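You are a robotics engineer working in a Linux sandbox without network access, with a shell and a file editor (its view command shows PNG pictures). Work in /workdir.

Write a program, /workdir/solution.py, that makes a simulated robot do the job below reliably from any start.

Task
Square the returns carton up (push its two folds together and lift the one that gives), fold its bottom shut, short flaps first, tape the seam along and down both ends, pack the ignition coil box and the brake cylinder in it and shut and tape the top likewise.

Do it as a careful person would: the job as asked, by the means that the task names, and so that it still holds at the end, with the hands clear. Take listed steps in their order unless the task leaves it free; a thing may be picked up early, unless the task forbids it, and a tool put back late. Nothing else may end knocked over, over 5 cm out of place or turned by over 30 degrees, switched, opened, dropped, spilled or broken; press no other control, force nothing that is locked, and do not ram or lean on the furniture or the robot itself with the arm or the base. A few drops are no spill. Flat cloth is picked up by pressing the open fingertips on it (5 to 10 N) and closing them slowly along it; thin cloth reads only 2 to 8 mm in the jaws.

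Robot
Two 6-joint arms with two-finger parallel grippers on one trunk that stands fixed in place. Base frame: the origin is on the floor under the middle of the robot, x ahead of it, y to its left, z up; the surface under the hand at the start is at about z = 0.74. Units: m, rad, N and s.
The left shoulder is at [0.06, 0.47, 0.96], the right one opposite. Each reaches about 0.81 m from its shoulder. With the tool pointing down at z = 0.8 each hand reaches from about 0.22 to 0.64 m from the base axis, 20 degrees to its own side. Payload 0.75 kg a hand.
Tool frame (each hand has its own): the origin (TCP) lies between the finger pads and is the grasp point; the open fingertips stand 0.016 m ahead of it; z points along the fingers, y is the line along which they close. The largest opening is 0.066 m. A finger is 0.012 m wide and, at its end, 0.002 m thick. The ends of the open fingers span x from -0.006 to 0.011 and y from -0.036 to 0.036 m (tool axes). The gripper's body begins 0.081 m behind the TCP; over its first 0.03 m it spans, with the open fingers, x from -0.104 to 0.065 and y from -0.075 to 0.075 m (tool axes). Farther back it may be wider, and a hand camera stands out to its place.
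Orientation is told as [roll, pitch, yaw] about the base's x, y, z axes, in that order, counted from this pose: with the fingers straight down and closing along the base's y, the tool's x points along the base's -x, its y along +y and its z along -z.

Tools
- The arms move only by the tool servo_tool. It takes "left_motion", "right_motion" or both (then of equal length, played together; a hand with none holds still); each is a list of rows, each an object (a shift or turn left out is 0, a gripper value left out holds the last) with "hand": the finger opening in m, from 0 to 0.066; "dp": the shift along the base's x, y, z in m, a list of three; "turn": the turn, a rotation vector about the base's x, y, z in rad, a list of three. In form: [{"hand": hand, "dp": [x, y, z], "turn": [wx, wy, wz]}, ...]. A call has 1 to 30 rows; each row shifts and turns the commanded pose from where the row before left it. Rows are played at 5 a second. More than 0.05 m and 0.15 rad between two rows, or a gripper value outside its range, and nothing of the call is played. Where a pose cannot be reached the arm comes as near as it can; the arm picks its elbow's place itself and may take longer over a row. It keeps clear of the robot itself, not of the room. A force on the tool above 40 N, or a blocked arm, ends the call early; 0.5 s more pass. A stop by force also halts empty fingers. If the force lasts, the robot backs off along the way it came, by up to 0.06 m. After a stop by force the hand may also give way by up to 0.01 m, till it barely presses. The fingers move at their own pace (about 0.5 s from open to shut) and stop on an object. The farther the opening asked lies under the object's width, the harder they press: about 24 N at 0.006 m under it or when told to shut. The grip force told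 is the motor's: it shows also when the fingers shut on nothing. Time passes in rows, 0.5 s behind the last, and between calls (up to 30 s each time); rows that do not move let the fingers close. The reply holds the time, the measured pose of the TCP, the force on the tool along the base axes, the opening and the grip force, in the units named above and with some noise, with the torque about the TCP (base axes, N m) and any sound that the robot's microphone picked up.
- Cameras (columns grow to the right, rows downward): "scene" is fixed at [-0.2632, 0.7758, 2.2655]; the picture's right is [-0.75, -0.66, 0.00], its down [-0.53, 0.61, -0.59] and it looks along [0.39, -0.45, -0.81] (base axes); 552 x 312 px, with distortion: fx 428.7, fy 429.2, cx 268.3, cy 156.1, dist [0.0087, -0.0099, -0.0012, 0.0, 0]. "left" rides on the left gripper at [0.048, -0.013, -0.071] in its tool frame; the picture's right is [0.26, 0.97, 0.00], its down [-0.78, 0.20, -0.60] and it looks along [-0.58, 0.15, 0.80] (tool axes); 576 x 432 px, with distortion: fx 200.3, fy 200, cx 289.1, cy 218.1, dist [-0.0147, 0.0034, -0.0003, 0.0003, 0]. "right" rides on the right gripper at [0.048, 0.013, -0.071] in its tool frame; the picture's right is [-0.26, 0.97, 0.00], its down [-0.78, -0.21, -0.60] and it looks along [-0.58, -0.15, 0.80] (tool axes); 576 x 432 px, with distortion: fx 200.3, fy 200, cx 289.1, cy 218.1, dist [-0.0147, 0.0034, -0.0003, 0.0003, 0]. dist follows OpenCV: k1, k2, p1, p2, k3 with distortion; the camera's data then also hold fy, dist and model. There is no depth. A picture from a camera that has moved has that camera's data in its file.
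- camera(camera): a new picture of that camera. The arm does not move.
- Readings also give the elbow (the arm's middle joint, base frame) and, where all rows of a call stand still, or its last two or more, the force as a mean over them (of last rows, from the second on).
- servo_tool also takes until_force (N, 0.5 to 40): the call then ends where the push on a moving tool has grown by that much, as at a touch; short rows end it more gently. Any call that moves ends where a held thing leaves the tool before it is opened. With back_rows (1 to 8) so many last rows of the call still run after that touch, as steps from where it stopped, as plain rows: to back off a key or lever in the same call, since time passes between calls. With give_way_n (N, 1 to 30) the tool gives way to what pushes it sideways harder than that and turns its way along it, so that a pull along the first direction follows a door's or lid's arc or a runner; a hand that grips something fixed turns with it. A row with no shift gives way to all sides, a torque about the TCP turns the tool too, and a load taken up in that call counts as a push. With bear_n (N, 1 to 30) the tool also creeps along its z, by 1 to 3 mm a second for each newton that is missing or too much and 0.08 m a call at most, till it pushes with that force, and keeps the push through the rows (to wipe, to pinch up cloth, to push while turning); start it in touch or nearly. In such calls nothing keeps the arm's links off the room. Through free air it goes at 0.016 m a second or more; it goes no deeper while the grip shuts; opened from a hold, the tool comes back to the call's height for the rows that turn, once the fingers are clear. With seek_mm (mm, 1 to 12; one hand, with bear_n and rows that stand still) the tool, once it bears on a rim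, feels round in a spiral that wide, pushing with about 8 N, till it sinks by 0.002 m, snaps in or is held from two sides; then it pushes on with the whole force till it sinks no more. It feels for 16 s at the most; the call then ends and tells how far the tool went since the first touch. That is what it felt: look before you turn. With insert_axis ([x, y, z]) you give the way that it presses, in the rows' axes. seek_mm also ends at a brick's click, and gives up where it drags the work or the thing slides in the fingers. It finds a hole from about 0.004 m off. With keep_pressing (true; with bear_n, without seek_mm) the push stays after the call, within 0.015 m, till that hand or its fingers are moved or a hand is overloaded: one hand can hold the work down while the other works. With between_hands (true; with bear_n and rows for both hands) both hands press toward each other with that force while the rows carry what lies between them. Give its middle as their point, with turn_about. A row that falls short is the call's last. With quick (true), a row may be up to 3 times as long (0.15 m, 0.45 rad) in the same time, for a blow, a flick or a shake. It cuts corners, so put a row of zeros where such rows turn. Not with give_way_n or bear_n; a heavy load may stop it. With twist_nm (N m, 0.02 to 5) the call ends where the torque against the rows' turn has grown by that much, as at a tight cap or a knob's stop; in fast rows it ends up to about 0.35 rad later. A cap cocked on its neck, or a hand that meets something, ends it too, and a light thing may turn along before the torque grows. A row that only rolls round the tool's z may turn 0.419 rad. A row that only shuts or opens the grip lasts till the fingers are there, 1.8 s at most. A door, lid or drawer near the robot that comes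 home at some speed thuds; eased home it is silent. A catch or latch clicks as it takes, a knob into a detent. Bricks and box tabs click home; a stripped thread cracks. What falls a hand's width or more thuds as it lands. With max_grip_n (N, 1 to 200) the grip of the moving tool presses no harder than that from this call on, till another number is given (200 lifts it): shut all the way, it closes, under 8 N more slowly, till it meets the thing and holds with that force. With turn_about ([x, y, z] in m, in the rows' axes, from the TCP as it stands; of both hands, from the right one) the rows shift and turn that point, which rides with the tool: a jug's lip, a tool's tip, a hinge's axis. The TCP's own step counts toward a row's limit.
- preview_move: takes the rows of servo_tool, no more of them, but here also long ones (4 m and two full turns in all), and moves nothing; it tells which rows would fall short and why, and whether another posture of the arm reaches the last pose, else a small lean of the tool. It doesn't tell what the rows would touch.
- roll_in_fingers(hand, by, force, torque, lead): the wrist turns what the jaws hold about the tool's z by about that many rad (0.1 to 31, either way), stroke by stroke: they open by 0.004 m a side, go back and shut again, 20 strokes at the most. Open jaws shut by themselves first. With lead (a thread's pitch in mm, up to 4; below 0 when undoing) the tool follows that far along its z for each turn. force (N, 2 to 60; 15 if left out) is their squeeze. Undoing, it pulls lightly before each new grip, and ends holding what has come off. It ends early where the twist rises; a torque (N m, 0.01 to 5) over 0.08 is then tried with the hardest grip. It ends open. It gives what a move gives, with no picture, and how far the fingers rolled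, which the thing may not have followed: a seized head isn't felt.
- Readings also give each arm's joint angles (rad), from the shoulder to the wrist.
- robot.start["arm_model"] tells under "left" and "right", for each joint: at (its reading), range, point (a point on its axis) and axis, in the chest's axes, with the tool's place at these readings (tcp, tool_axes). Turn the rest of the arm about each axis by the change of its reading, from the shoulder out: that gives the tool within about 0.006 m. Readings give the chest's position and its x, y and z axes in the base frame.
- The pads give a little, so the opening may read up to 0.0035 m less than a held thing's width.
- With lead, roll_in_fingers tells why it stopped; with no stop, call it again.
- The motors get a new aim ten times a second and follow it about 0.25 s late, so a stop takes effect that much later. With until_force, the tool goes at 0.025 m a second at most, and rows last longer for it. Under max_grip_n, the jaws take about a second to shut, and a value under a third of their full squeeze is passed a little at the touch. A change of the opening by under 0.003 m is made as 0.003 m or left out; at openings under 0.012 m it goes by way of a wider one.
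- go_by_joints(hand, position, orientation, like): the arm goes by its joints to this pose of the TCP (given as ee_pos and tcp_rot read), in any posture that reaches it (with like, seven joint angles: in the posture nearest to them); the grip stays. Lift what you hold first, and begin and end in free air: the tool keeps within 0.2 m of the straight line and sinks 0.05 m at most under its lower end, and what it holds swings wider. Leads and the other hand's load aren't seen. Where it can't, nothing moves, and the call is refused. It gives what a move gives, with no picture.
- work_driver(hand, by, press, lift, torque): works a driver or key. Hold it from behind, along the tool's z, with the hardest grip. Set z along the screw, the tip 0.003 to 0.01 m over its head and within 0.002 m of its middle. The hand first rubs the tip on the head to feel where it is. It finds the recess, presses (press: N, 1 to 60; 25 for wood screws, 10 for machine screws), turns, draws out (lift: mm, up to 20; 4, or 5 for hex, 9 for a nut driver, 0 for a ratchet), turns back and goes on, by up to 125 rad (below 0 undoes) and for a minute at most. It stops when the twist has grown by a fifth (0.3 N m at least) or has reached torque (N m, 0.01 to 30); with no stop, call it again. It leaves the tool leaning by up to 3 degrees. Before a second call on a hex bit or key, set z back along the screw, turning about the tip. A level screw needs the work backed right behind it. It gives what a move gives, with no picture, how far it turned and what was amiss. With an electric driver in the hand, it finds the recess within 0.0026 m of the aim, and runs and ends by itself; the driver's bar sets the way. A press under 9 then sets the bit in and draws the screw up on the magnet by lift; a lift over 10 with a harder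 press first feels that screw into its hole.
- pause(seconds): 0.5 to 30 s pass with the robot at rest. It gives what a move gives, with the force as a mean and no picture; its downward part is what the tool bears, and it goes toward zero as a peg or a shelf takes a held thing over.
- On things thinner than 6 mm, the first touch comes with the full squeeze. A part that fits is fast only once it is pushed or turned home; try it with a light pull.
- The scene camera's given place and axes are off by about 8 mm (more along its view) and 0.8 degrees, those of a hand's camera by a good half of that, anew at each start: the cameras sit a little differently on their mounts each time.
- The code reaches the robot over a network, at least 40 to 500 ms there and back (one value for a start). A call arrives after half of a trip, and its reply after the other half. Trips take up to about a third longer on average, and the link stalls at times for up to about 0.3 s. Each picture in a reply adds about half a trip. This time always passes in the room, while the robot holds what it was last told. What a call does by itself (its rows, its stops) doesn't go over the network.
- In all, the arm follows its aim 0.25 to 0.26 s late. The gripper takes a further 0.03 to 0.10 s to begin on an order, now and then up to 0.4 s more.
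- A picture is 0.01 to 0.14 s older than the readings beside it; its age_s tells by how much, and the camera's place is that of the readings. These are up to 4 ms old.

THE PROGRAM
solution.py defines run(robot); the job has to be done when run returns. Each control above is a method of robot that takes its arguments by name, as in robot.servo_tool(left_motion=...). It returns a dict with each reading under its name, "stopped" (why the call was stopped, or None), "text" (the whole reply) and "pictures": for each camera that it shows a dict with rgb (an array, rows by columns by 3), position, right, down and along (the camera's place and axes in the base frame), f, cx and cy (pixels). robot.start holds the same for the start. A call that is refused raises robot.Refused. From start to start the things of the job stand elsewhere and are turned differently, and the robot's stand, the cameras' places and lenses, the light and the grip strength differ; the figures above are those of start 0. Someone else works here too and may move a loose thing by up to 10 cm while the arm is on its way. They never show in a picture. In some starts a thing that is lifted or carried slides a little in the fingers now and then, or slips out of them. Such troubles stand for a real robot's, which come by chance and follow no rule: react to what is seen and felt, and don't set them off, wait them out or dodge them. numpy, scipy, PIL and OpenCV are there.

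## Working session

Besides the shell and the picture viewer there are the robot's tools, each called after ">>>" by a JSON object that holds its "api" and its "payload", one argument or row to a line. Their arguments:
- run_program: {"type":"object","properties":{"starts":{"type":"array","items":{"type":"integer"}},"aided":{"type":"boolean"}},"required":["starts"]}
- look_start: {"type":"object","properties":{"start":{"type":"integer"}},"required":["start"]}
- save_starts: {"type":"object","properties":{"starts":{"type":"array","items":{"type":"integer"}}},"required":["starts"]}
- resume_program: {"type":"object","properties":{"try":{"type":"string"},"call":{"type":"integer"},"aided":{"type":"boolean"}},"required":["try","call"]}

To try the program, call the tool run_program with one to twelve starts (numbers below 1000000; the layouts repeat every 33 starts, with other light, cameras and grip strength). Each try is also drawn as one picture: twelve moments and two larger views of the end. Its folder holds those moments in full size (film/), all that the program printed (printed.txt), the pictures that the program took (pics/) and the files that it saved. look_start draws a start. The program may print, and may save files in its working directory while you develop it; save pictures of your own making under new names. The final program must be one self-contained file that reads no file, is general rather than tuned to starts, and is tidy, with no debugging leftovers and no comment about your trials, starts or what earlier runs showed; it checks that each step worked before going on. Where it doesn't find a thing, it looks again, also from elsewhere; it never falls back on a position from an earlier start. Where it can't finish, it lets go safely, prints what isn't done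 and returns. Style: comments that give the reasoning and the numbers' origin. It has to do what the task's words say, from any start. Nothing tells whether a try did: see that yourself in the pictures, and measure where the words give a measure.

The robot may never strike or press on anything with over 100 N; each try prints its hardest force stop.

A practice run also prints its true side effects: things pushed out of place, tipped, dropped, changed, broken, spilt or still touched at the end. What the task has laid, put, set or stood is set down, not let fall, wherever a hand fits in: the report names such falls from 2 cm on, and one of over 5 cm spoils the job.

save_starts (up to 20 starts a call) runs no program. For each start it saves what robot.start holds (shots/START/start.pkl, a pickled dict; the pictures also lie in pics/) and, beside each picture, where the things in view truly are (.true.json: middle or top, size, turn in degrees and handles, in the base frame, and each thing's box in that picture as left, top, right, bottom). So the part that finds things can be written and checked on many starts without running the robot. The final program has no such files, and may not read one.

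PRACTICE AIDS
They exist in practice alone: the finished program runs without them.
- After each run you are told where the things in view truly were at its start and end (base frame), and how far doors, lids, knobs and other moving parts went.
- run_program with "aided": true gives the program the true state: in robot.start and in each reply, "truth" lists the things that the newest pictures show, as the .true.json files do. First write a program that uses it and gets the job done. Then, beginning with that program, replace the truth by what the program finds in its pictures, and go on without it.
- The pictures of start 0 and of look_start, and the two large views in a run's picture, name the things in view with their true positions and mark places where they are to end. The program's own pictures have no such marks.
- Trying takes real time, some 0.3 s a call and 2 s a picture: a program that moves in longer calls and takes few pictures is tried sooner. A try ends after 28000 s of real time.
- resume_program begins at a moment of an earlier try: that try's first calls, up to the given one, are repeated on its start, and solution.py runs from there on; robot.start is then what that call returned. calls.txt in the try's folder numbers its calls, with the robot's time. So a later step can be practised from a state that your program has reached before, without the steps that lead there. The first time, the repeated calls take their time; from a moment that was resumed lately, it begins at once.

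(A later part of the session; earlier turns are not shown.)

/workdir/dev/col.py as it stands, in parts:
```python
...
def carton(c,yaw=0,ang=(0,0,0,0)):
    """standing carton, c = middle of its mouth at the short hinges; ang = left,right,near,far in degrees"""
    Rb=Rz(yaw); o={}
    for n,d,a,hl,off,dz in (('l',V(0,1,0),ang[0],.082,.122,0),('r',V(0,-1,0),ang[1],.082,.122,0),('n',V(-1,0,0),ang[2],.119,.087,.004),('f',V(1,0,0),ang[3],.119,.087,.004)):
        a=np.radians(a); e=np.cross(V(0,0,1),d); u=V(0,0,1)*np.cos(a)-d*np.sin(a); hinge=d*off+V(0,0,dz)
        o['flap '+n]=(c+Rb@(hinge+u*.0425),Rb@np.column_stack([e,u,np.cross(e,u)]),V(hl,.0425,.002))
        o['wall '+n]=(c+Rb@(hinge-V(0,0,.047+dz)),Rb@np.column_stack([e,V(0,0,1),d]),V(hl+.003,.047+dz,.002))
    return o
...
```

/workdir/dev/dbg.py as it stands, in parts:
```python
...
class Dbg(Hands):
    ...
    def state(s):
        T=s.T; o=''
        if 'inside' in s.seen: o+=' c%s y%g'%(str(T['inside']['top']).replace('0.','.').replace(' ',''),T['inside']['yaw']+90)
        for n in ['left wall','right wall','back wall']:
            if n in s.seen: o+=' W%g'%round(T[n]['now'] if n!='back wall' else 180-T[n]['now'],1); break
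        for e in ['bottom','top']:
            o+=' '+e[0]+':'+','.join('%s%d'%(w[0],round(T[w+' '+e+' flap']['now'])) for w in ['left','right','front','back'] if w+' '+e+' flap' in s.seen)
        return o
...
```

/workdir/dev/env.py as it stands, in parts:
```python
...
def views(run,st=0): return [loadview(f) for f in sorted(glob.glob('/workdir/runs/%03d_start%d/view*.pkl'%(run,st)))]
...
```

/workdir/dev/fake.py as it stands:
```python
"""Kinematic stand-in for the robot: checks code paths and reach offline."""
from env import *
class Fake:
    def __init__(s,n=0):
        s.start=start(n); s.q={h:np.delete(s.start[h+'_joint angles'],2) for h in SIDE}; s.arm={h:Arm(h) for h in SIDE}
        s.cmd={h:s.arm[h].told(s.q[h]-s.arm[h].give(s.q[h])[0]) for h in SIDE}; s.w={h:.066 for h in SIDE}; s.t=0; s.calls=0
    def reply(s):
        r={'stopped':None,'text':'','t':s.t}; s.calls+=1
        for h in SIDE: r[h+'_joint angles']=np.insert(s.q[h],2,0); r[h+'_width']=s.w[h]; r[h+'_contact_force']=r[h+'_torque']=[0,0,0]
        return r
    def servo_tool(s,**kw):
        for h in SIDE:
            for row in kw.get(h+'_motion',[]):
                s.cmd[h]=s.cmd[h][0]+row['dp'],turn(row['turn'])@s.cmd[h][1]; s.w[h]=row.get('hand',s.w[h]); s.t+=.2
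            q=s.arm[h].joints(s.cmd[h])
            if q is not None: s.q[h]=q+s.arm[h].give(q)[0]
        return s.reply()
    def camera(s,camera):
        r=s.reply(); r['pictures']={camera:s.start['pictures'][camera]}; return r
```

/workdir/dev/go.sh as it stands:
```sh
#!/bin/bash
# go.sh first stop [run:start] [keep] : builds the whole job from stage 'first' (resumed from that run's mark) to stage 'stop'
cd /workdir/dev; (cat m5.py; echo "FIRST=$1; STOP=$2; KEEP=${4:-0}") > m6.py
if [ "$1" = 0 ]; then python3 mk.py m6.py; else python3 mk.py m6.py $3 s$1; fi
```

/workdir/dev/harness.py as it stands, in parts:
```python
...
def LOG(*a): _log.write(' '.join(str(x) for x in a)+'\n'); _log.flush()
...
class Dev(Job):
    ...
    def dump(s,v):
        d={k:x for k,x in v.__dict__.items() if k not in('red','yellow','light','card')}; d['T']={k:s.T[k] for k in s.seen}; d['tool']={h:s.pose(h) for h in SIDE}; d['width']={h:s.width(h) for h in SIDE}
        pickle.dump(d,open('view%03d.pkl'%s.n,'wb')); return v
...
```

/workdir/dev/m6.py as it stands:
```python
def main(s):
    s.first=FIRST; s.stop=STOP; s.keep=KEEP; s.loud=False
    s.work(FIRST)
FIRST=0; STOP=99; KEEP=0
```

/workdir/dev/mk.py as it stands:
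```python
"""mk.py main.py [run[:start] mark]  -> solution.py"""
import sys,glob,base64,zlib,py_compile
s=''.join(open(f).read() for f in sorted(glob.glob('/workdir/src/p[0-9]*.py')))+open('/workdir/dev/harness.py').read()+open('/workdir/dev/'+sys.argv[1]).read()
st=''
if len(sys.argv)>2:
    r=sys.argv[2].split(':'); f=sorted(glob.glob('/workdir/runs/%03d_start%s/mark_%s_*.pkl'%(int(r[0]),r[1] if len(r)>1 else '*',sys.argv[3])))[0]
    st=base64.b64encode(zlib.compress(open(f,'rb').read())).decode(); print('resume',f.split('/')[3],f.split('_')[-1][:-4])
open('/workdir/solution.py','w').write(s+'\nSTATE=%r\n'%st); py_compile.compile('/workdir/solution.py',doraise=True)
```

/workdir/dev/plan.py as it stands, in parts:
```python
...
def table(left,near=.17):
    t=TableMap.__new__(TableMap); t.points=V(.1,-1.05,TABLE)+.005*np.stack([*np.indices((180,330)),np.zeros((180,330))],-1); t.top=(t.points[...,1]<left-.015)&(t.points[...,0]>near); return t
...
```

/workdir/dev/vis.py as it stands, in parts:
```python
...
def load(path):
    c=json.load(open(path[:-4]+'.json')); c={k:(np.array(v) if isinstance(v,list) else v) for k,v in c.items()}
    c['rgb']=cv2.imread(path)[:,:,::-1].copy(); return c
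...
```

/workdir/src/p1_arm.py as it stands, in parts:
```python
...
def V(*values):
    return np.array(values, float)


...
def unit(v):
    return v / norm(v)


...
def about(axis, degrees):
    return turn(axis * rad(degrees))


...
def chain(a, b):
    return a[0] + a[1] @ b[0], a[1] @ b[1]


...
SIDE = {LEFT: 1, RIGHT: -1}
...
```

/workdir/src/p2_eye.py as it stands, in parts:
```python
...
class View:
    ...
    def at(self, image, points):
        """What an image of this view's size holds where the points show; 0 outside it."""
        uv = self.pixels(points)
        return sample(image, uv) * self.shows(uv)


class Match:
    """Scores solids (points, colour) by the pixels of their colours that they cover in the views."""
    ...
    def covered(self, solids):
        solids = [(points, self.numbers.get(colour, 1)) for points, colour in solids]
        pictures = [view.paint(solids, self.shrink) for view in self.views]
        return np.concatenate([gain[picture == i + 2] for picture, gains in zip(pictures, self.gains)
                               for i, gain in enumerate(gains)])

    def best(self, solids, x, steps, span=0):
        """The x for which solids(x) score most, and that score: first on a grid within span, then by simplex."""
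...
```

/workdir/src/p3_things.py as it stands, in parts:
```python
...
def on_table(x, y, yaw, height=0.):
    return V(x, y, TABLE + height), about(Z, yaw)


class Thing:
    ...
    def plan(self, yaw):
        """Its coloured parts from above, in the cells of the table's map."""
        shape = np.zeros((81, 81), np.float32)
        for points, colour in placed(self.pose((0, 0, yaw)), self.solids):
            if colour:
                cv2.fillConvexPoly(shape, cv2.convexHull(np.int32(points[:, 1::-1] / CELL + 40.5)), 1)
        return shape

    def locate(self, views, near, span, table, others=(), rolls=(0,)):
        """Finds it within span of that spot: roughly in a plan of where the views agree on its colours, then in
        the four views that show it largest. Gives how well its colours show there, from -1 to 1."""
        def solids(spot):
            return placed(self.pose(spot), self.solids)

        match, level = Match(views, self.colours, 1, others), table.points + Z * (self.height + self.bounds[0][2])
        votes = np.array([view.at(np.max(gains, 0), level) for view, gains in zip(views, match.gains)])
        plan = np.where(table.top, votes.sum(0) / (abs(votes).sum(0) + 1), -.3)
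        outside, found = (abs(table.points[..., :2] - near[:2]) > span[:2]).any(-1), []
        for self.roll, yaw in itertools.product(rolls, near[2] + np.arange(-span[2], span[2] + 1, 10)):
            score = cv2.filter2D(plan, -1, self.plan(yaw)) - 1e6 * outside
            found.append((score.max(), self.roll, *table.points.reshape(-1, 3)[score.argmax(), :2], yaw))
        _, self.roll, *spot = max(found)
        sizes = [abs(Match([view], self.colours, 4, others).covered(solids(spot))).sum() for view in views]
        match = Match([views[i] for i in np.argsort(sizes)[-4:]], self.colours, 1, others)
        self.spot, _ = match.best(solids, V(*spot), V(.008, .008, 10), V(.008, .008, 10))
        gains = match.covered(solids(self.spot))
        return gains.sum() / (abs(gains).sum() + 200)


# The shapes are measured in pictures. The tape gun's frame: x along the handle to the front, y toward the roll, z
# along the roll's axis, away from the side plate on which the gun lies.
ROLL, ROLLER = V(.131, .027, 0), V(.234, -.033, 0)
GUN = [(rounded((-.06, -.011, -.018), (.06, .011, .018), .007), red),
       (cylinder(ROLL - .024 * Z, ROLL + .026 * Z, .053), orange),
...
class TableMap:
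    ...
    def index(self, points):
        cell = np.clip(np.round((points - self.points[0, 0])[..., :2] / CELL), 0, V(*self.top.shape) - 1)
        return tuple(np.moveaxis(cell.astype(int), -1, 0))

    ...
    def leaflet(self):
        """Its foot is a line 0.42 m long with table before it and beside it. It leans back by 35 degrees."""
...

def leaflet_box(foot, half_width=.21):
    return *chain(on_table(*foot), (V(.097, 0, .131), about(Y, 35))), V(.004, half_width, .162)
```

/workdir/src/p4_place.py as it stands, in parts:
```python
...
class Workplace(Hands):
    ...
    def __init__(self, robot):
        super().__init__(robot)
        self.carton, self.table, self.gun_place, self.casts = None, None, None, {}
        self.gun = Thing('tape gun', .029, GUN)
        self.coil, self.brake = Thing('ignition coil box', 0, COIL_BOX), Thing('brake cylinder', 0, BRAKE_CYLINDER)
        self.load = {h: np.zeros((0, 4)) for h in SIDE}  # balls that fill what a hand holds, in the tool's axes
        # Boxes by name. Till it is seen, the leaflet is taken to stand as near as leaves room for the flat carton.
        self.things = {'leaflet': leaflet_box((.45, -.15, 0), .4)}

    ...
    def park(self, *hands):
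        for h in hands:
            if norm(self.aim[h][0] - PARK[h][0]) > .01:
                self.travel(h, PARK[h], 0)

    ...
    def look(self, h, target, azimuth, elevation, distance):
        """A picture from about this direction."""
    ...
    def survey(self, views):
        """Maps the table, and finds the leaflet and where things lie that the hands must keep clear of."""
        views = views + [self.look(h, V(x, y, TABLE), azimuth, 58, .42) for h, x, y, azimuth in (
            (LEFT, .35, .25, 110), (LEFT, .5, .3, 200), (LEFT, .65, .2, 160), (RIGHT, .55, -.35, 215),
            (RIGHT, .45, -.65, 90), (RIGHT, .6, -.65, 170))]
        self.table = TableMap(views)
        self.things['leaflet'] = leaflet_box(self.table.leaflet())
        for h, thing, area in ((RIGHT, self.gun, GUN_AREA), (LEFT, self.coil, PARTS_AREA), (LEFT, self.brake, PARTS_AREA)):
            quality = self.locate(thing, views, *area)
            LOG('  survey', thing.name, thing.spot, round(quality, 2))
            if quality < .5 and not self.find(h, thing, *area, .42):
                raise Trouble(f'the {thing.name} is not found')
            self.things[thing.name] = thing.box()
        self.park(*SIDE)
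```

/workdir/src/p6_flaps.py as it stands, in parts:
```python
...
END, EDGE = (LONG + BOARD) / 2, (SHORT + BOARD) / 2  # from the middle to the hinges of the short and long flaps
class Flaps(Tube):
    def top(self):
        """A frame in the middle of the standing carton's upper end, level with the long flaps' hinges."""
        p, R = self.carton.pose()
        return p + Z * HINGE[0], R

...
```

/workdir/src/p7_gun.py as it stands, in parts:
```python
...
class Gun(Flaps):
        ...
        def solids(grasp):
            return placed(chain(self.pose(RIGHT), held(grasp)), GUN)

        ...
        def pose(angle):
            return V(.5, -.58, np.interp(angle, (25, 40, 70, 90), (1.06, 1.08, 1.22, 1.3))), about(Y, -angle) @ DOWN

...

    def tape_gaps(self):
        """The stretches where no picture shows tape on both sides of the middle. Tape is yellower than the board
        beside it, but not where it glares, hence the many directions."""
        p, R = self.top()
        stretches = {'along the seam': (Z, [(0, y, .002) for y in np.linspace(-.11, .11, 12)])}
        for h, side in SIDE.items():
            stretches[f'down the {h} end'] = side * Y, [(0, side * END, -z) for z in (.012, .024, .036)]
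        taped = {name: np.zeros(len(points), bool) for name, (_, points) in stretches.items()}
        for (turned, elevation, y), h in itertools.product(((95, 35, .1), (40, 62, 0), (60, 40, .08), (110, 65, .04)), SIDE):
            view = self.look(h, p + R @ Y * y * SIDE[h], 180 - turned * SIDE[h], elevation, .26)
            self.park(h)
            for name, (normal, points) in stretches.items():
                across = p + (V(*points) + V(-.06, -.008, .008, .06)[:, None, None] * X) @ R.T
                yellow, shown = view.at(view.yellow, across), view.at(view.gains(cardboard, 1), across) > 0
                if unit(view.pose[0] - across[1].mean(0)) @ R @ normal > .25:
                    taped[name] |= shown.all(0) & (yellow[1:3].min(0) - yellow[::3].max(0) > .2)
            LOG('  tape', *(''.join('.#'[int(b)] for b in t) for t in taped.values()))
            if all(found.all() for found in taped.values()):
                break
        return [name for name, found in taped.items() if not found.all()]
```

```bash
cd /workdir/dev; cat env.py c.py mont.py; sed -n 380,420p ../runs/086_start0/calls.txt | cut -c1-100
```

```text
import pickle, json, glob, time, sys
for f in sorted(glob.glob('/workdir/src/p[0-9]*.py')): exec(compile(open(f).read(),f,'exec'))
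np.set_printoptions(suppress=True,precision=4,linewidth=200)
LAST=[]
import os
def LOG(*a):
    if not os.environ.get('Q'): print(*a)
def SAVE(n,im): cv2.imwrite('/workdir/view/%s.png'%n,im)
def TRACE(*a): LAST[:]=a
def drawn(i=0,scale=1):
    views,(boxes,poses),points,edges,miss=LAST; view=views[i]
    im=cv2.resize(view.rgb[:,:,::-1],None,fx=scale,fy=scale,interpolation=cv2.INTER_CUBIC)
    k,n,uv,w,free=edges[i]; m=view.pixels(located(boxes,points,k),poses[i])
    for j in range(len(k)):
        cv2.circle(im,tuple(int(round(t)) for t in (m[j]+.5)*scale-.5),1,((0,255,0) if free[j] else (255,255,0)) if w[j]>0 and abs(miss[i][j])<1.5 else (0,0,255) if free[j] else (255,0,255),-1)
    return im
def sheet(ims,cols,name='a',size=None):
    ims=[cv2.resize(i,size or ims[0].shape[1::-1],interpolation=cv2.INTER_AREA) for i in ims]
    while len(ims)%cols: ims.append(np.zeros_like(ims[0]))
    cv2.imwrite('/workdir/view/%s.png'%name,np.vstack([np.hstack(ims[i:i+cols]) for i in range(0,len(ims),cols)]))
def start(n): return pickle.load(open('/workdir/shots/%d/start.pkl'%n,'rb'))
def truth(n):
    T={}
    for c in ('scene','left','right'):
        for t in json.load(open('/workdir/shots/%d/pics/000_%s.true.json'%(n,c)))['things']: T[t['name'].replace('returns carton ','')]=t
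    return T
def loadview(f):
    d=pickle.load(open(f,'rb')); p,R=d['pose']
    v=View(dict(rgb=d['rgb'],position=p,right=R[:,0],down=R[:,1],along=R[:,2],f=d['focus'][0],fy=d['focus'][1],cx=d['centre'][0],cy=d['centre'][1],dist=d['distortion']),d.get('cast')); v.__dict__.update(d); return v
def views(run,st=0): return [loadview(f) for f in sorted(glob.glob('/workdir/runs/%03d_start%d/view*.pkl'%(run,st)))]
def ortho(v,c,z,span=(.36,.2),res=.0005,yaw=0):
    R=about(Z,yaw); xs=np.arange(-span[0]/2,span[0]/2,res); ys=np.arange(span[1]/2,-span[1]/2,-res)
    P=np.stack(np.meshgrid(xs,ys),-1); P=np.concatenate([P,0*P[...,:1]],-1)@R.T+V(c[0],c[1],z); uv=np.float32(v.pixels(P))
    return cv2.remap(v.rgb[:,:,::-1].copy(),uv[...,0],uv[...,1],cv2.INTER_CUBIC)
from env import *
run=int(sys.argv[1]); ims=[]
for st in map(int,sys.argv[2:]):
  vs=views(run,st); T={}
  for v in vs: T.update(v.T)
  vs=vs[4:30]; arm={h:Arm(h) for h in SIDE}; M=pickle.load(open(glob.glob('/workdir/runs/%03d_start%d/mark_cal*'%(run,st))[0],'rb'))
  for v in vs: v.pose=arm[v.hand].camera(v.q,v.mount,M['arm'][v.hand])
  t0=time.time(); tm=TableMap(vs); things={'leaflet':leaflet_box(tm.leaflet())}; print(tm.near_edge(),time.time()-t0)
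  ims.append(cv2.cvtColor(np.uint8((tm.cells+1)*60+tm.top*120)[::-1,::-1],cv2.COLOR_GRAY2BGR))
  for th,n,area in ((Thing('g',.029,GUN),'red tape gun',GUN_AREA),(Thing('c',0,COIL_BOX),'ignition coil box',PARTS_AREA),(Thing('b',0,BRAKE_CYLINDER),'brake cylinder',PARTS_AREA)):
    t0=time.time(); q=th.locate(vs,*area,tm,list(things.values())); t=T[n]; print(th.spot,t.get('handles',[t['centre']])[0],t['yaw'],q,time.time()-t0); things[n]=th.box()
    w=sorted(vs,key=lambda v:-Match([v],th.colours,2).covered(placed(th.pose(),th.solids)).sum())[:3]
    for v in w:
        im=v.rgb[:,:,::-1].copy(); P=v.paint([(p,1 if c else 2) for p,c in placed(th.pose(),th.solids)],1); im[cv2.Canny(P*80,10,20)>0]=(0,0,255)
        uv=v.pixels(th.box()[0]); r=45 if th.name!='g' else 110; im=cv2.copyMakeBorder(im,r,r,r,r,0)
        if v.shows(uv,0): x,y=np.int32(uv)+r; ims.append(im[y-r:y+r,x-r:x+r])
sheet(ims,5,size=(280,280))
import sys, cv2, numpy as np, os
def mont(files, dst, cols=2, s=1.0):
    ims=[]
    for f in files:
        im=cv2.imread(f); im=cv2.resize(im,None,fx=s,fy=s,interpolation=cv2.INTER_CUBIC if s>1 else cv2.INTER_AREA)
        cv2.putText(im,os.path.basename(f)[:-4],(4,16),0,0.5,(0,255,255),1); ims.append(im)
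    h=max(i.shape[0] for i in ims); w=max(i.shape[1] for i in ims)
    rows=(len(ims)+cols-1)//cols
    out=np.zeros((rows*h,cols*w,3),np.uint8)
    for k,i in enumerate(ims): out[k//cols*h:k//cols*h+i.shape[0],k%cols*w:k%cols*w+i.shape[1]]=i
    cv2.imwrite(dst,out)
if __name__=='__main__':
    mont(sys.argv[4:],sys.argv[1],int(sys.argv[2]),float(sys.argv[3]))
380 826.2 s servo_tool
381 826.2 s camera
382 831.0 s servo_tool
383 831.1 s camera
384 836.6 s servo_tool
385 839.2 s servo_tool
386 843.6 s servo_tool
387 843.6 s camera
388 847.9 s servo_tool
389 852.2 s servo_tool
390 852.4 s camera
391 856.9 s servo_tool
392 863.5 s servo_tool
393 864.9 s servo_tool
394 865.0 s camera
395 871.7 s servo_tool
396 873.0 s servo_tool
397 875.6 s servo_tool
398 875.7 s camera
399 878.1 s servo_tool
400 882.3 s servo_tool
401 882.4 s camera
402 886.4 s servo_tool
403 889.7 s servo_tool
404 889.8 s camera
405 893.0 s servo_tool
406 896.6 s servo_tool
407 896.7 s camera
408 900.1 s servo_tool
409 902.6 s servo_tool
410 902.7 s camera
411 905.2 s servo_tool
412 910.1 s servo_tool
413 910.1 s camera
414 912.9 s servo_tool
415 913.0 s camera
416 918.2 s servo_tool
417 920.8 s servo_tool
418 924.1 s servo_tool
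419 924.2 s camera
420 929.2 s servo_tool
```

```bash
cd /workdir/runs/086_start0; ls pics/*.png | sed 's/pics\///;s/.png//' | tr '\n' ' '; grep -n camera calls.txt | sed -n '55,85p' | cut -d' ' -f1 | cut -d: -f2 | tr '\n' ' '
```

```text
000_left 000_right 000_scene 003_scene 004_left 006_right 008_right 011_right 013_right 016_right 018_right 021_right 024_right 026_right 029_right 031_right 034_right 038_left 041_left 043_left 046_left 048_left 051_left 053_left 057_left 060_left 062_left 067_left 069_left 072_left 074_right 077_right 079_right 084_left 087_left 089_left 117_left 119_left 123_left 125_left 128_left 131_right 147_left 149_right 182_left 184_right 209_left 212_right 216_left 218_right 238_left 240_right 244_left 246_right 266_left 269_right 290_left 293_right 297_left 299_right 318_left 320_right 326_right 328_right 330_right 332_right 335_right 351_right 353_left 355_left 358_left 374_right 376_left 379_left 381_left 422_right 424_right 426_right 428_right 430_left 433_right 437_left 440_right 444_left 449_right 452_left 455_right 458_left 461_right 464_left 466_right 471_right 473_right 476_right 488_right 490_left 492_left 495_left 538_right 540_right 542_right 544_right 546_left 548_right 552_left 555_right 559_left 564_right 567_left 570_right 573_left 576_right 579_left 581_right 585_right 587_right 590_right 592_right 595_right 610_right 612_left 614_left 616_left 657_right 659_right 661_right 663_right 665_left 667_right 671_left 674_right 678_left 683_right 686_left 689_left 691_right 708_left 712_right 718_left 720_right 735_left 737_right 742_left 744_right 748_right 750_left 752_left 754_left 762_left 764_right 768_right 770_left 772_left 774_left 783_left 785_right 789_right 791_left 793_left 795_left 797_left 799_left 807_left 809_right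 813_right 815_left 817_left 819_left 827_left 829_right 834_right 836_left 838_left 840_left 842_left 844_left 852_left 854_right 858_right 860_left 862_left 864_left 872_left 874_right 878_right 881_left 883_left 885_left 887_left 889_left 897_left 899_right 903_right 905_left 907_left 909_left 251 255 257 275 277 282 284 286 288 291 306 308 310 312 328 330 332 334 373 375 377 379 381 383 387 390 394 398 401 404 407 
```

```bash
cd /workdir/runs/086_start0/pics; python3 ../../../dev/mont.py /workdir/view/a.png 3 .8 437_left.png 440_right.png 444_left.png 452_left.png 458_left.png 573_left.png
```

```text
(no output)
```

View /workdir/view/a.png

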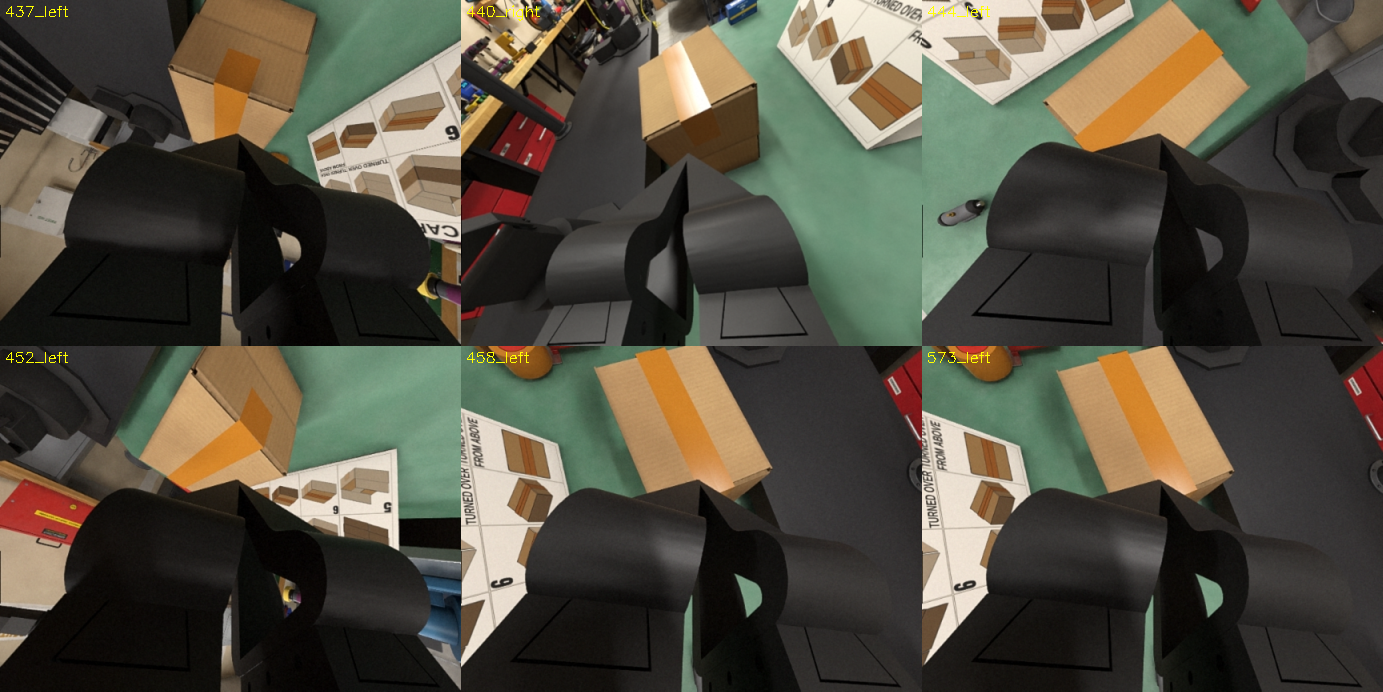

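```bash
cd /workdir/runs/086_start0/pics; cat > /workdir/dev/z.py <<'E'
import sys,cv2,numpy as np
# z.py cols size file:x,y,r ...
cols,size=int(sys.argv[1]),int(sys.argv[2]); ims=[]
for a in sys.argv[3:]:
    f,c=a.split(':'); x,y,r=map(int,c.split(',')); im=cv2.copyMakeBorder(cv2.imread(f),r,r,r,r,0)
    ims.append(cv2.resize(im[y:y+2*r,x:x+2*r],(size,size),interpolation=cv2.INTER_CUBIC))
while len(ims)%cols: ims.append(0*ims[0])
cv2.imwrite('/workdir/view/a.png',np.vstack([np.hstack(ims[i:i+cols]) for i in range(0,len(ims),cols)]))
E
python3 /workdir/dev/z.py 4 330 444_left.png:355,55,50 433_right.png:288,110,110 449_right.png:288,110,110 455_right.png:288,110,110 379_left.png:288,110,110 381_left.png:288,110,110 123_left.png:288,216,288 125_left.png:288,216,288
```

```text
(no output)
```

View /workdir/view/a.png

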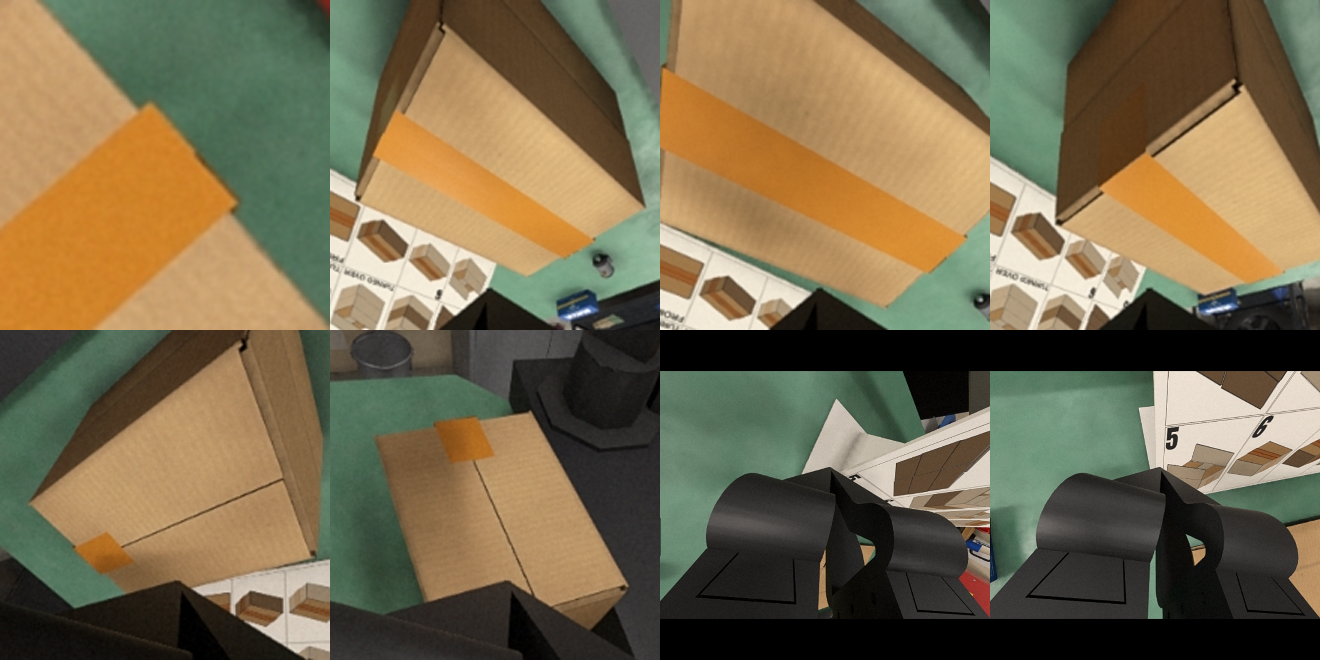

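```bash
cd /workdir/runs; for n in $(ls | cut -c1-3 | uniq -c | awk '$1>1{print $2}'); do echo -n "$n: "; for d in ${n}_*; do echo -n "$(basename $d | cut -c10-)@$(stat -c %y $d/calls.txt | cut -c12-19)/$(wc -l < $d/calls.txt) "; done; echo; done; ls -d */ | while read d; do n=$(ls $d/view*.pkl 2>/dev/null | wc -l); [ $n -gt 20 ] && echo -n "$d:$n "; done; cd /workdir; python3 dev/mont.py view/a.png 3 .7 runs/086_start0/pics/{128_left,791_left,793_left,079_right,074_right,069_left}.png
```

```text
036: 0@00:00:00/128 12@00:00:00/130 5@00:00:00/128 
059: 0@00:00:00/149 22@00:00:00/151 29@00:00:00/149 
060: 0@00:00:00/3 16@00:00:00/3 23@00:00:00/3 24@00:00:00/3 27@00:00:00/3 3@00:00:00/3 
085_start1/:33 
```

View /workdir/view/a.png

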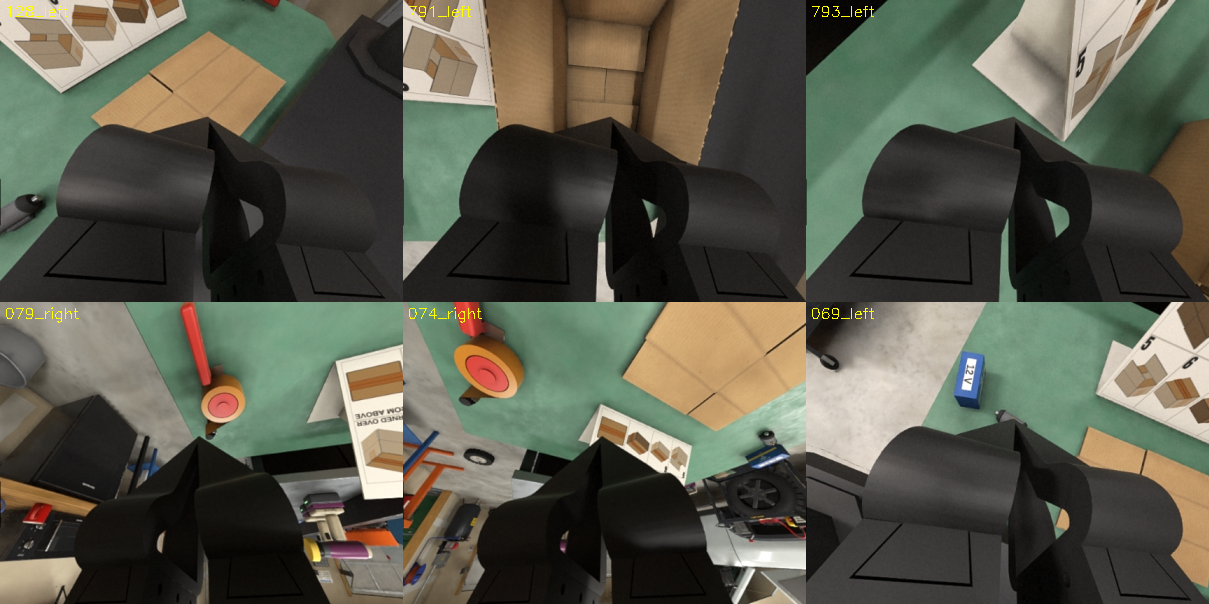

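```bash
cd /workdir; df -h . | tail -1; python3 - <<'E'
import re
def sub(f,a,b):
    s=open(f).read(); assert s.count(a)==1,(f,a,s.count(a)); open(f,'w').write(s.replace(a,b))
f='src/p3_things.py'
s=open(f).read()
a=s.index("        outside, found = (abs(table.points"); b=s.index("# The shapes are measured")
s=s[:a]+'''        outside, found = (abs(table.points[..., :2] - near[:2]) > span[:2]).any(-1), []
        for self.roll in rolls:
            yaws = near[2] + np.arange(-span[2], span[2] + 1, 10)
            scores = np.array([cv2.filter2D(plan, -1, self.plan(yaw)) - 1e6 * outside for yaw in yaws])
            k, i, j = np.unravel_index(scores.argmax(), scores.shape)
            spot = V(*table.points[i, j, :2], yaws[k])
            sizes = [abs(Match([view], self.colours, 4, others).covered(solids(spot))).sum() for view in views]
            match = Match([views[i] for i in np.argsort(sizes)[-4:]], self.colours, 1, others)
            spot, _ = match.best(solids, spot, V(.008, .008, 10), V(.008, .008, 10))
            gains = match.covered(solids(spot))
            found.append((gains.sum() / (abs(gains).sum() + 200), self.roll, spot))
        quality, self.roll, self.spot = max(found)
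        return quality


'''+s[b:]
s=s[:s.index("def leaflet_box")]+'''def leaflet_boxes(foot, half_width=.21):
    """The leaning sheet, and the plate that it stands on, with 15 mm to spare all round."""
    return {'leaflet': (*chain(on_table(*foot), (V(.097, 0, .131), about(Y, 35))), V(.004, half_width, .162)),
            'plate': (*chain(on_table(*foot), (.1 * X, np.eye(3))), V(.11, half_width + .015, .003))}
'''
open(f,'w').write(s)
sub('src/p4_place.py',"{'leaflet': leaflet_box((.45, -.15, 0), .4)}","leaflet_boxes((.45, -.15, 0), .4)")
sub('src/p4_place.py',"self.things['leaflet'] = leaflet_box(self.table.leaflet())","self.things = leaflet_boxes(self.table.leaflet())")
f='src/p7_gun.py'
s=open(f).read()
s=s[:s.index("    def tape_gaps")]+'''    def tape_gaps(self):
        """The stretches with two neighbouring points where no picture shows tape on both sides of the middle. Tape
        is yellower than the board beside it, but not where it glares, hence the many directions."""
        p, R = self.top()
        stretches = {'along the seam': (Z, [(0, y, .002) for y in np.linspace(-.115, .115, 24)])}
        for h, side in SIDE.items():
            stretches[f'down the {h} end'] = side * Y, [(0, side * END, -z) for z in (.012, .02, .028, .036)]
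        taped = {name: np.zeros((2, len(points)), bool) for name, (_, points) in stretches.items()}
        for (turned, elevation, y), h in itertools.product(((95, 35, .1), (110, 65, .04), (40, 62, 0), (60, 40, .08)), SIDE):
            view = self.look(h, p + R @ Y * y * SIDE[h], 180 - turned * SIDE[h], elevation, .3)
            self.park(h)
            for name, (normal, points) in stretches.items():
                across = p + (V(*points) + V(-.05, -.008, .008, .05)[:, None, None] * X) @ R.T
                yellow, shown = view.at(view.yellow, across), view.at(view.gains(cardboard, 1), across) > 0
                if unit(view.pose[0] - across[1].mean(0)) @ R @ normal > .25:
                    taped[name] |= shown[1:3] & shown[::3] & (yellow[1:3] - yellow[::3] > .2)
            LOG('  tape', *(''.join('.:#'[int(b)] for b in t.sum(0)) for t in taped.values()))
            gaps = [name for name, found in taped.items() if not (found[:, 1:] | found[:, :-1]).all()]
            if not gaps:
                break
        return gaps
'''
open(f,'w').write(s)
f='dev/harness.py'
sub(f,"d['T']={k:s.T[k] for k in s.seen};","d['T']={k:s.T[k] for k in s.seen}; d['rgb']=cv2.imencode('.png',v.rgb)[1]; d['carton']=s.carton and (s.carton.standing,s.carton.state.copy()); d['things']=dict(s.things); d['by']=[x.name for x in traceback.extract_stack()[-6:-2]];")
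sub('dev/env.py',"d=pickle.load(open(f,'rb')); p,R=d['pose']","d=pickle.load(open(f,'rb')); p,R=d['pose']\n    if d['rgb'].ndim<3: d['rgb']=cv2.imdecode(d['rgb'],1)")
E
grep -n "leaflet_box(" dev/*.py | cut -c1-80; sed -i "s/{'leaflet':leaflet_box(\(tm.leaflet()\))}/leaflet_boxes(\1)/" dev/c.py; cat dev/dry.py | head -70
```

```text
/dev/vda        252G  2.5G   79G   3% /
dev/c.py:8:  t0=time.time(); tm=TableMap(vs); things={'leaflet':leaflet_box(tm.l
dev/plan.py:10:    L=T.get('carton leaflet',dict(centre=(.7,-.2),yaw=-90)); yaw=
"""dry.py: runs solution.py against the kinematic stand-in"""
import os,sys,tempfile,pickle,numpy as np
os.chdir(tempfile.mkdtemp()); G={}; exec(compile(open('/workdir/solution.py').read(),'solution.py','exec'),G)
src=open('/workdir/dev/fake.py').read().replace('from env import *','').replace('LOG=print','')
G['start']=lambda n: pickle.load(open('/workdir/shots/%d/start.pkl'%n,'rb')); exec(src,G)
f=G['Fake'](0)
if G['STATE']:
    import zlib,base64; d=pickle.loads(zlib.decompress(base64.b64decode(G['STATE']))); f.q=dict(d['q']); f.cmd=dict(d['sent']); f.start=dict(f.reply(),pictures=f.start['pictures'])
G['Carton'].search=lambda *a,**k:1000; G['Carton'].fit=lambda *a,**k:(1,200)
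def _loc(s,v,near,span,*a,**k):
    if s.spot is None: s.spot=np.array({'tape gun':(.478,-.64,0),'ignition coil box':(.461,.373,14),'brake cylinder':(.409,.245,80)}[s.name],float)
    return 1
G['Thing'].locate=_loc
G['track']=lambda views,scene,guess,spread,reaches:(guess,0*guess,[np.ones(50,bool)]*len(views))
G['Hands'].touch=lambda *a,**k:None
G['TableMap'].leaflet=lambda s:np.array([.62,-.15,0])
def _see(s,*o):
    hands=[h for h in G['SIDE'] if h not in s.holding]; t=s.carton.pose()[0]+G['Z']*.04
    for h,az in [(h,180-50*G['SIDE'][h]) for h in hands]+[('left',75)]*(len(hands)==1): s.look(h,t,az,46,.34)
    s.park(*hands); return s.carton
G['Tube'].see_carton=_see; G['Workplace'].still_there=lambda *a:None
G['Match'].best=lambda s,solids,x,*a:(x,1); G['Match'].covered=lambda *a:np.ones(500)
_tg=G['Gun'].tape_gaps; G['Gun'].tape_gaps=lambda s:_tg(s) and []
G['Parts'].see_packed=lambda s,p:[s.look(h,np.r_[s.carton.pose()[0][:2],.74],90*G['SIDE'][h],80,.36) for h in ('right','left')] and s.in_carton(p.spot)
def _tm(s,v):
    s.points=np.array([.1,-1.05,.74])+.005*np.stack([*np.indices((180,330)),np.zeros((180,330))],-1); s.top=(s.points[...,1]<.43)&(s.points[...,0]>.17); s.cells=s.top*1
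G['TableMap'].__init__=_tm
_w=G['Hands'].width
G['Hands'].width=lambda s,h:_w(s,h) or {'take_gun':.022,'move_part':.05 if 'part' in sys._getframe(1).f_locals and sys._getframe(1).f_locals['part'] is s.coil else .033}.get(sys._getframe(1).f_code.co_name,0)
G['run'](f); L=open('log.txt').read().split('\n'); print('\n'.join(L[-int(sys.argv[1]) if len(sys.argv)>1 else -8:]),f.calls,'calls')
```

```bash
cd /workdir/dev; ./go.sh 0 99 x 1; python3 dry.py 3; cat > f.sh <<'E'
#!/bin/bash
# f.sh [pattern] [run] : short digest of the logs of the last run
n=${2:-$(ls /workdir/runs | tail -1 | cut -c1-3)}
for d in /workdir/runs/${n}_*; do echo "== $(basename $d)"; cat $d/log.txt $d/printed.txt | grep -E "${1:-TROUBLE|Stopped|Error|^=====|NOTE.*(stopped|thud|crack)}" | cut -c1-${3:-190}; done
E
chmod +x f.sh
```

```text
===== 11 end
== mark s11 721 t1437 cpu30
 721 calls
```

>>> {"api": "run_program", "payload": {
  "starts": [1,2,3,4],
  "aided": true
}}

```text
start 1: the program ran to its end; ended at 576 s after 305 calls; force stops 0; side effects: none; picture: runs/087_start1/film.png
truly, at the start (base frame, m): returns carton middle [0.323, -0.015, 0.742], turned -65.0 degrees; ignition coil box middle [0.54, 0.191, 0.767], turned -119.0 degrees; returns carton inside top [0.283, -0.034, 0.828], turned -65.0 degrees; brake cylinder middle [0.342, 0.187, 0.763], turned -175.0 degrees; returns carton back wall middle [0.396, -0.169, 0.752], turned to 178.0 degrees (shut 90.0, open 0.0); returns carton back bottom flap middle [0.311, -0.209, 0.752], turned to 0.0 degrees (shut 90.0, open 0.0); returns carton front bottom flap middle [0.238, -0.055, 0.742], turned to 0.0 degrees (shut 90.0, open 0.0); returns carton back top flap middle [0.481, -0.128, 0.752],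 turned to 0.0 degrees (shut 90.0, open 0.0); returns carton left wall middle [0.308, 0.017, 0.749], turned to 2.0 degrees (shut 90.0, open 0.0); returns carton left bottom flap middle [0.227, -0.022, 0.749], turned to 0.0 degrees (shut 90.0, open 0.0); returns carton front top flap middle [0.408, 0.025, 0.742], turned to 0.0 degrees (shut 90.0, open 0.0); returns carton left top flap middle [0.389, 0.055, 0.749], turned to 0.0 degrees (shut 90.0, open 0.0); carton leaflet middle [0.687, -0.186, 0.873], turned -98.0 degrees
truly, at the end (base frame, m): returns carton middle [0.338, -0.086, 0.742], turned -78.0 degrees; ignition coil box middle [0.54, 0.191, 0.767], turned -119.0 degrees; returns carton inside top [0.295, -0.095, 0.828], turned -78.0 degrees; brake cylinder middle [0.5, 0.353, 0.755], turned 2.0 degrees; returns carton back bottom flap middle [0.281, -0.272, 0.752], turned to 0.0 degrees (shut 90.0, open 0.0); returns carton back wall middle [0.373, -0.253, 0.752], turned to 178.0 degrees (shut 90.0, open 0.0); returns carton back top flap middle [0.465, -0.233, 0.752], turned to 0.0 degrees (shut 90.0, open 0.0); red tape gun middle [0.458, -0.67, 0.769], turned 10.0 degrees
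truly, parts that move: returns carton back wall turns from 90 (shut) to 0 (open) degrees: 178 at the start, 178 to 178 on the way, 178 at the end; returns carton back bottom flap turns from 90 (shut) to 0 (open) degrees: 0 at the start, 0 to 0 on the way, 0 at the end; returns carton front bottom flap turns from 90 (shut) to 0 (open) degrees: 0 at the start, 0 to 0 on the way, 0 at the end; returns carton back top flap turns from 90 (shut) to 0 (open) degrees: 0 at the start, 0 to 0 on the way, 0 at the end; returns carton left wall turns from 90 (shut) to 0 (open) degrees: 2 at the start, 2 to 2 on the way, 2 at the end; returns carton left bottom flap turns from 90 (shut) to 0 (open) degrees: 0 at the start, 0 to 0 on the way, 0 at the end; returns carton front top flap turns from 90 (shut) to 0 (open) degrees: 0 at the start, 0 to 0 on the way, 0 at the end; returns carton left top flap turns from 90 (shut) to 0 (open) degrees: 0 at the start, 0 to 0 on the way, 0 at the end
Stopped, since it does not come out right. Not done: squaring the carton, standing it bottom up, shutting and taping the bottom, turning it upright, spreading the top flaps, packing the brake cylinder, packing the ignition coil box, shutting and taping the top

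start 2: the program ran to its end; ended at 621 s after 282 calls; force stops 0; side effects: none; picture: runs/087_start2/film.png
truly, at the start (base frame, m): ignition coil box middle [0.499, 0.161, 0.767], turned -40.0 degrees; returns carton inside top [0.268, -0.162, 0.828], turned -71.0 degrees; brake cylinder middle [0.626, 0.211, 0.763], turned 146.0 degrees; returns carton front top flap middle [0.399, -0.117, 0.742], turned to 0.0 degrees (shut 90.0, open 0.0); returns carton left top flap middle [0.384, -0.085, 0.749], turned to 0.0 degrees (shut 90.0, open 0.0); returns carton left wall middle [0.299, -0.115, 0.749], turned to 2.0 degrees (shut 90.0, open 0.0); returns carton back top flap middle [0.454, -0.278, 0.752], turned to 0.0 degrees (shut 90.0, open 0.0); returns carton back wall middle [0.365, -0.308, 0.752], turned to 178.0 degrees (shut 90.0, open 0.0); returns carton front bottom flap middle [0.221, -0.178, 0.742], turned to 0.0 degrees (shut 90.0, open 0.0); returns carton left bottom flap middle [0.214, -0.144, 0.749], turned to 0.0 degrees (shut 90.0, open 0.0); returns carton back bottom flap middle [0.277, -0.339, 0.752], turned to 0.0 degrees (shut 90.0, open 0.0); carton leaflet middle [0.65, -0.244, 0.873], turned -77.0 degrees
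truly, at the end (base frame, m): ignition coil box middle [0.481, 0.265, 0.767], turned 90.0 degrees; returns carton inside top [0.278, -0.103, 0.828], turned -74.0 degrees; brake cylinder middle [0.626, 0.211, 0.763], turned 146.0 degrees; returns carton back bottom flap middle [0.278, -0.28, 0.752], turned to 0.0 degrees (shut 90.0, open 0.0); returns carton back wall middle [0.368, -0.254, 0.752], turned to 178.0 degrees (shut 90.0, open 0.0); returns carton back top flap middle [0.458, -0.228, 0.752], turned to 0.0 degrees (shut 90.0, open 0.0); carton leaflet middle [0.65, -0.244, 0.873], turned -77.0 degrees
truly, parts that move: returns carton front top flap turns from 90 (shut) to 0 (open) degrees: 0 at the start, 0 to 0 on the way, 0 at the end; returns carton left top flap turns from 90 (shut) to 0 (open) degrees: 0 at the start, 0 to 0 on the way, 0 at the end; returns carton left wall turns from 90 (shut) to 0 (open) degrees: 2 at the start, 2 to 2 on the way, 2 at the end; returns carton back top flap turns from 90 (shut) to 0 (open) degrees: 0 at the start, 0 to 0 on the way, 0 at the end; returns carton back wall turns from 90 (shut) to 0 (open) degrees: 178 at the start, 178 to 178 on the way, 178 at the end; returns carton front bottom flap turns from 90 (shut) to 0 (open) degrees: 0 at the start, 0 to 0 on the way, 0 at the end; returns carton left bottom flap turns from 90 (shut) to 0 (open) degrees: 0 at the start, 0 to 0 on the way, 0 at the end; returns carton back bottom flap turns from 90 (shut) to 0 (open) degrees: 0 at the start, 0 to 0 on the way, 0 at the end
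Stopped, since it does not come out right. Not done: squaring the carton, standing it bottom up, shutting and taping the bottom, turning it upright, spreading the top flaps, packing the brake cylinder, packing the ignition coil box, shutting and taping the top

start 3: the program ran to its end; ended at 1517 s after 615 calls; force stops 0; side effects: none; picture: runs/087_start3/film.png
truly, at the start (base frame, m): ignition coil box middle [0.704, 0.193, 0.767], turned -130.0 degrees; returns carton inside top [0.321, -0.162, 0.828], turned -94.0 degrees; brake cylinder middle [0.317, 0.132, 0.763], turned -172.0 degrees; returns carton left wall middle [0.368, -0.13, 0.749], turned to 2.0 degrees (shut 90.0, open 0.0); returns carton back wall middle [0.353, -0.335, 0.752], turned to 178.0 degrees (shut 90.0, open 0.0); returns carton front bottom flap middle [0.272, -0.159, 0.742], turned to 0.0 degrees (shut 90.0, open 0.0); returns carton left bottom flap middle [0.278, -0.124, 0.749], turned to 0.0 degrees (shut 90.0, open 0.0); returns carton back bottom flap middle [0.26, -0.328, 0.752], turned to 0.0 degrees (shut 90.0, open 0.0); returns carton front top flap middle [0.459, -0.172, 0.742], turned to 0.0 degrees (shut 90.0, open 0.0); returns carton left top flap middle [0.458, -0.137, 0.749], turned to 0.0 degrees (shut 90.0, open 0.0); returns carton back top flap middle [0.447, -0.342, 0.752], turned to 0.0 degrees (shut 90.0, open 0.0); carton leaflet middle [0.726, -0.273, 0.873], turned -89.0 degrees
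truly, at the end (base frame, m): returns carton middle [0.426, 0.011, 0.792], turned -90.0 degrees; ignition coil box middle [0.704, 0.193, 0.767], turned -130.0 degrees; returns carton inside top [0.339, 0.01, 0.748], turned -90.0 degrees; brake cylinder middle [0.497, 0.239, 0.763], turned -180.0 degrees; returns carton left top flap middle [0.339, 0.133, 0.882], turned to 0.0 degrees (shut 90.0, open 0.0); returns carton right top flap middle [0.34, -0.111, 0.882], turned to -0.0 degrees (shut 90.0, open 0.0); returns carton left wall middle [0.339, 0.133, 0.792], turned to 90.2 degrees (shut 90.0, open 0.0); returns carton right wall middle [0.339, -0.111, 0.792], turned to 90.2 degrees (shut 90.0, open 0.0)
truly, parts that move: returns carton left wall turns from 90 (shut) to 0 (open) degrees: 2 at the start, 2 to 135 on the way, 90.2 at the end; returns carton back wall turns from 90 (shut) to 0 (open) degrees: 178 at the start, 45 to 178 on the way, 89.7 at the end; returns carton front bottom flap turns from 90 (shut) to 0 (open) degrees: 0 at the start, 0 to 90.5 on the way, 90.2 at the end; returns carton left bottom flap turns from 90 (shut) to 0 (open) degrees: 0 at the start, 0 to 153.1 on the way, 90 at the end; returns carton back bottom flap turns from 90 (shut) to 0 (open) degrees: 0 at the start, 0 to 90.5 on the way, 90.2 at the end; returns carton front top flap turns from 90 (shut) to 0 (open) degrees: 0 at the start, -46.9 to 2.1 on the way, -25.7 at the end; returns carton left top flap turns from 90 (shut) to 0 (open) degrees: 0 at the start, 0 to 0 on the way, 0 at the end; returns carton back top flap turns from 90 (shut) to 0 (open) degrees: 0 at the start, -40.7 to 3.2 on the way, -21.8 at the end
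Stopped, since it does not come out right. Not done: spreading the top flaps, packing the brake cylinder, packing the ignition coil box, shutting and taping the top

start 4: the program ran to its end; ended at 2833 s after 1249 calls; force stops 5, the hardest at 75 N; side effects: none; picture: runs/087_start4/film.png
truly, at the start (base frame, m): ignition coil box middle [0.608, 0.241, 0.767], turned 120.0 degrees; returns carton inside top [0.372, -0.168, 0.828], turned -111.0 degrees; brake cylinder middle [0.375, 0.157, 0.763], turned 0.0 degrees; returns carton left bottom flap middle [0.342, -0.119, 0.749], turned to 0.0 degrees (shut 90.0, open 0.0); returns carton front bottom flap middle [0.326, -0.151, 0.742], turned to 0.0 degrees (shut 90.0, open 0.0); returns carton left wall middle [0.426, -0.151, 0.749], turned to 2.0 degrees (shut 90.0, open 0.0); returns carton back bottom flap middle [0.266, -0.31, 0.752], turned to 0.0 degrees (shut 90.0, open 0.0); returns carton back wall middle [0.353, -0.343, 0.752], turned to 178.0 degrees (shut 90.0, open 0.0); returns carton left top flap middle [0.51, -0.183, 0.749], turned to 0.0 degrees (shut 90.0, open 0.0); returns carton front top flap middle [0.501, -0.218, 0.742], turned to 0.0 degrees (shut 90.0, open 0.0); returns carton back top flap middle [0.441, -0.376, 0.752], turned to 0.0 degrees (shut 90.0, open 0.0)
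truly, at the end (base frame, m): returns carton middle [0.245, -0.206, 0.876], turned -84.0 degrees; ignition coil box middle [0.608, 0.241, 0.767], turned 120.0 degrees; returns carton inside top [0.332, -0.197, 0.921], turned -84.0 degrees; brake cylinder middle [0.469, 0.265, 0.763], turned 90.0 degrees; returns carton right bottom flap middle [0.34, -0.275, 0.92], turned to 94.4 degrees (shut 90.0, open 0.0); returns carton right wall middle [0.345, -0.318, 0.876], turned to 90.2 degrees (shut 90.0, open 0.0); returns carton front bottom flap middle [0.289, -0.201, 0.927], turned to 90.5 degrees (shut 90.0, open 0.0); returns carton back bottom flap middle [0.375, -0.191, 0.927], turned to 90.4 degrees (shut 90.0, open 0.0); returns carton right top flap middle [0.345, -0.318, 0.786], turned to -0.7 degrees (shut 90.0, open 0.0); returns carton back wall middle [0.418, -0.187, 0.876], turned to 89.8 degrees (shut 90.0, open 0.0); returns carton left bottom flap middle [0.324, -0.118, 0.919], turned to 94.7 degrees (shut 90.0, open 0.0); returns carton front top flap middle [0.243, -0.206, 0.783], turned to -2.6 degrees (shut 90.0, open 0.0); returns carton left wall middle [0.319, -0.075, 0.876], turned to 90.2 degrees (shut 90.0, open 0.0)
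truly, parts that move: returns carton left bottom flap turns from 90 (shut) to 0 (open) degrees: 0 at the start, 0 to 157 on the way, 94.7 at the end; returns carton front bottom flap turns from 90 (shut) to 0 (open) degrees: 0 at the start, 0 to 90.6 on the way, 90.5 at the end; returns carton left wall turns from 90 (shut) to 0 (open) degrees: 2 at the start, 2 to 135 on the way, 90.2 at the end; returns carton back bottom flap turns from 90 (shut) to 0 (open) degrees: 0 at the start, 0 to 90.6 on the way, 90.4 at the end; returns carton back wall turns from 90 (shut) to 0 (open) degrees: 178 at the start, 45 to 178 on the way, 89.8 at the end; returns carton left top flap turns from 90 (shut) to 0 (open) degrees: 0 at the start, 0 to 1.4 on the way, 1.1 at the end; returns carton front top flap turns from 90 (shut) to 0 (open) degrees: 0 at the start, -8.4 to 2 on the way, -2.6 at the end; returns carton back top flap turns from 90 (shut) to 0 (open) degrees: 0 at the start, -0.9 to 14.1 on the way, 6.5 at the end
Stopped, since the tape gun is not found. Not done: shutting and taping the bottom, turning it upright, spreading the top flaps, packing the brake cylinder, packing the ignition coil box, shutting and taping the top
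```

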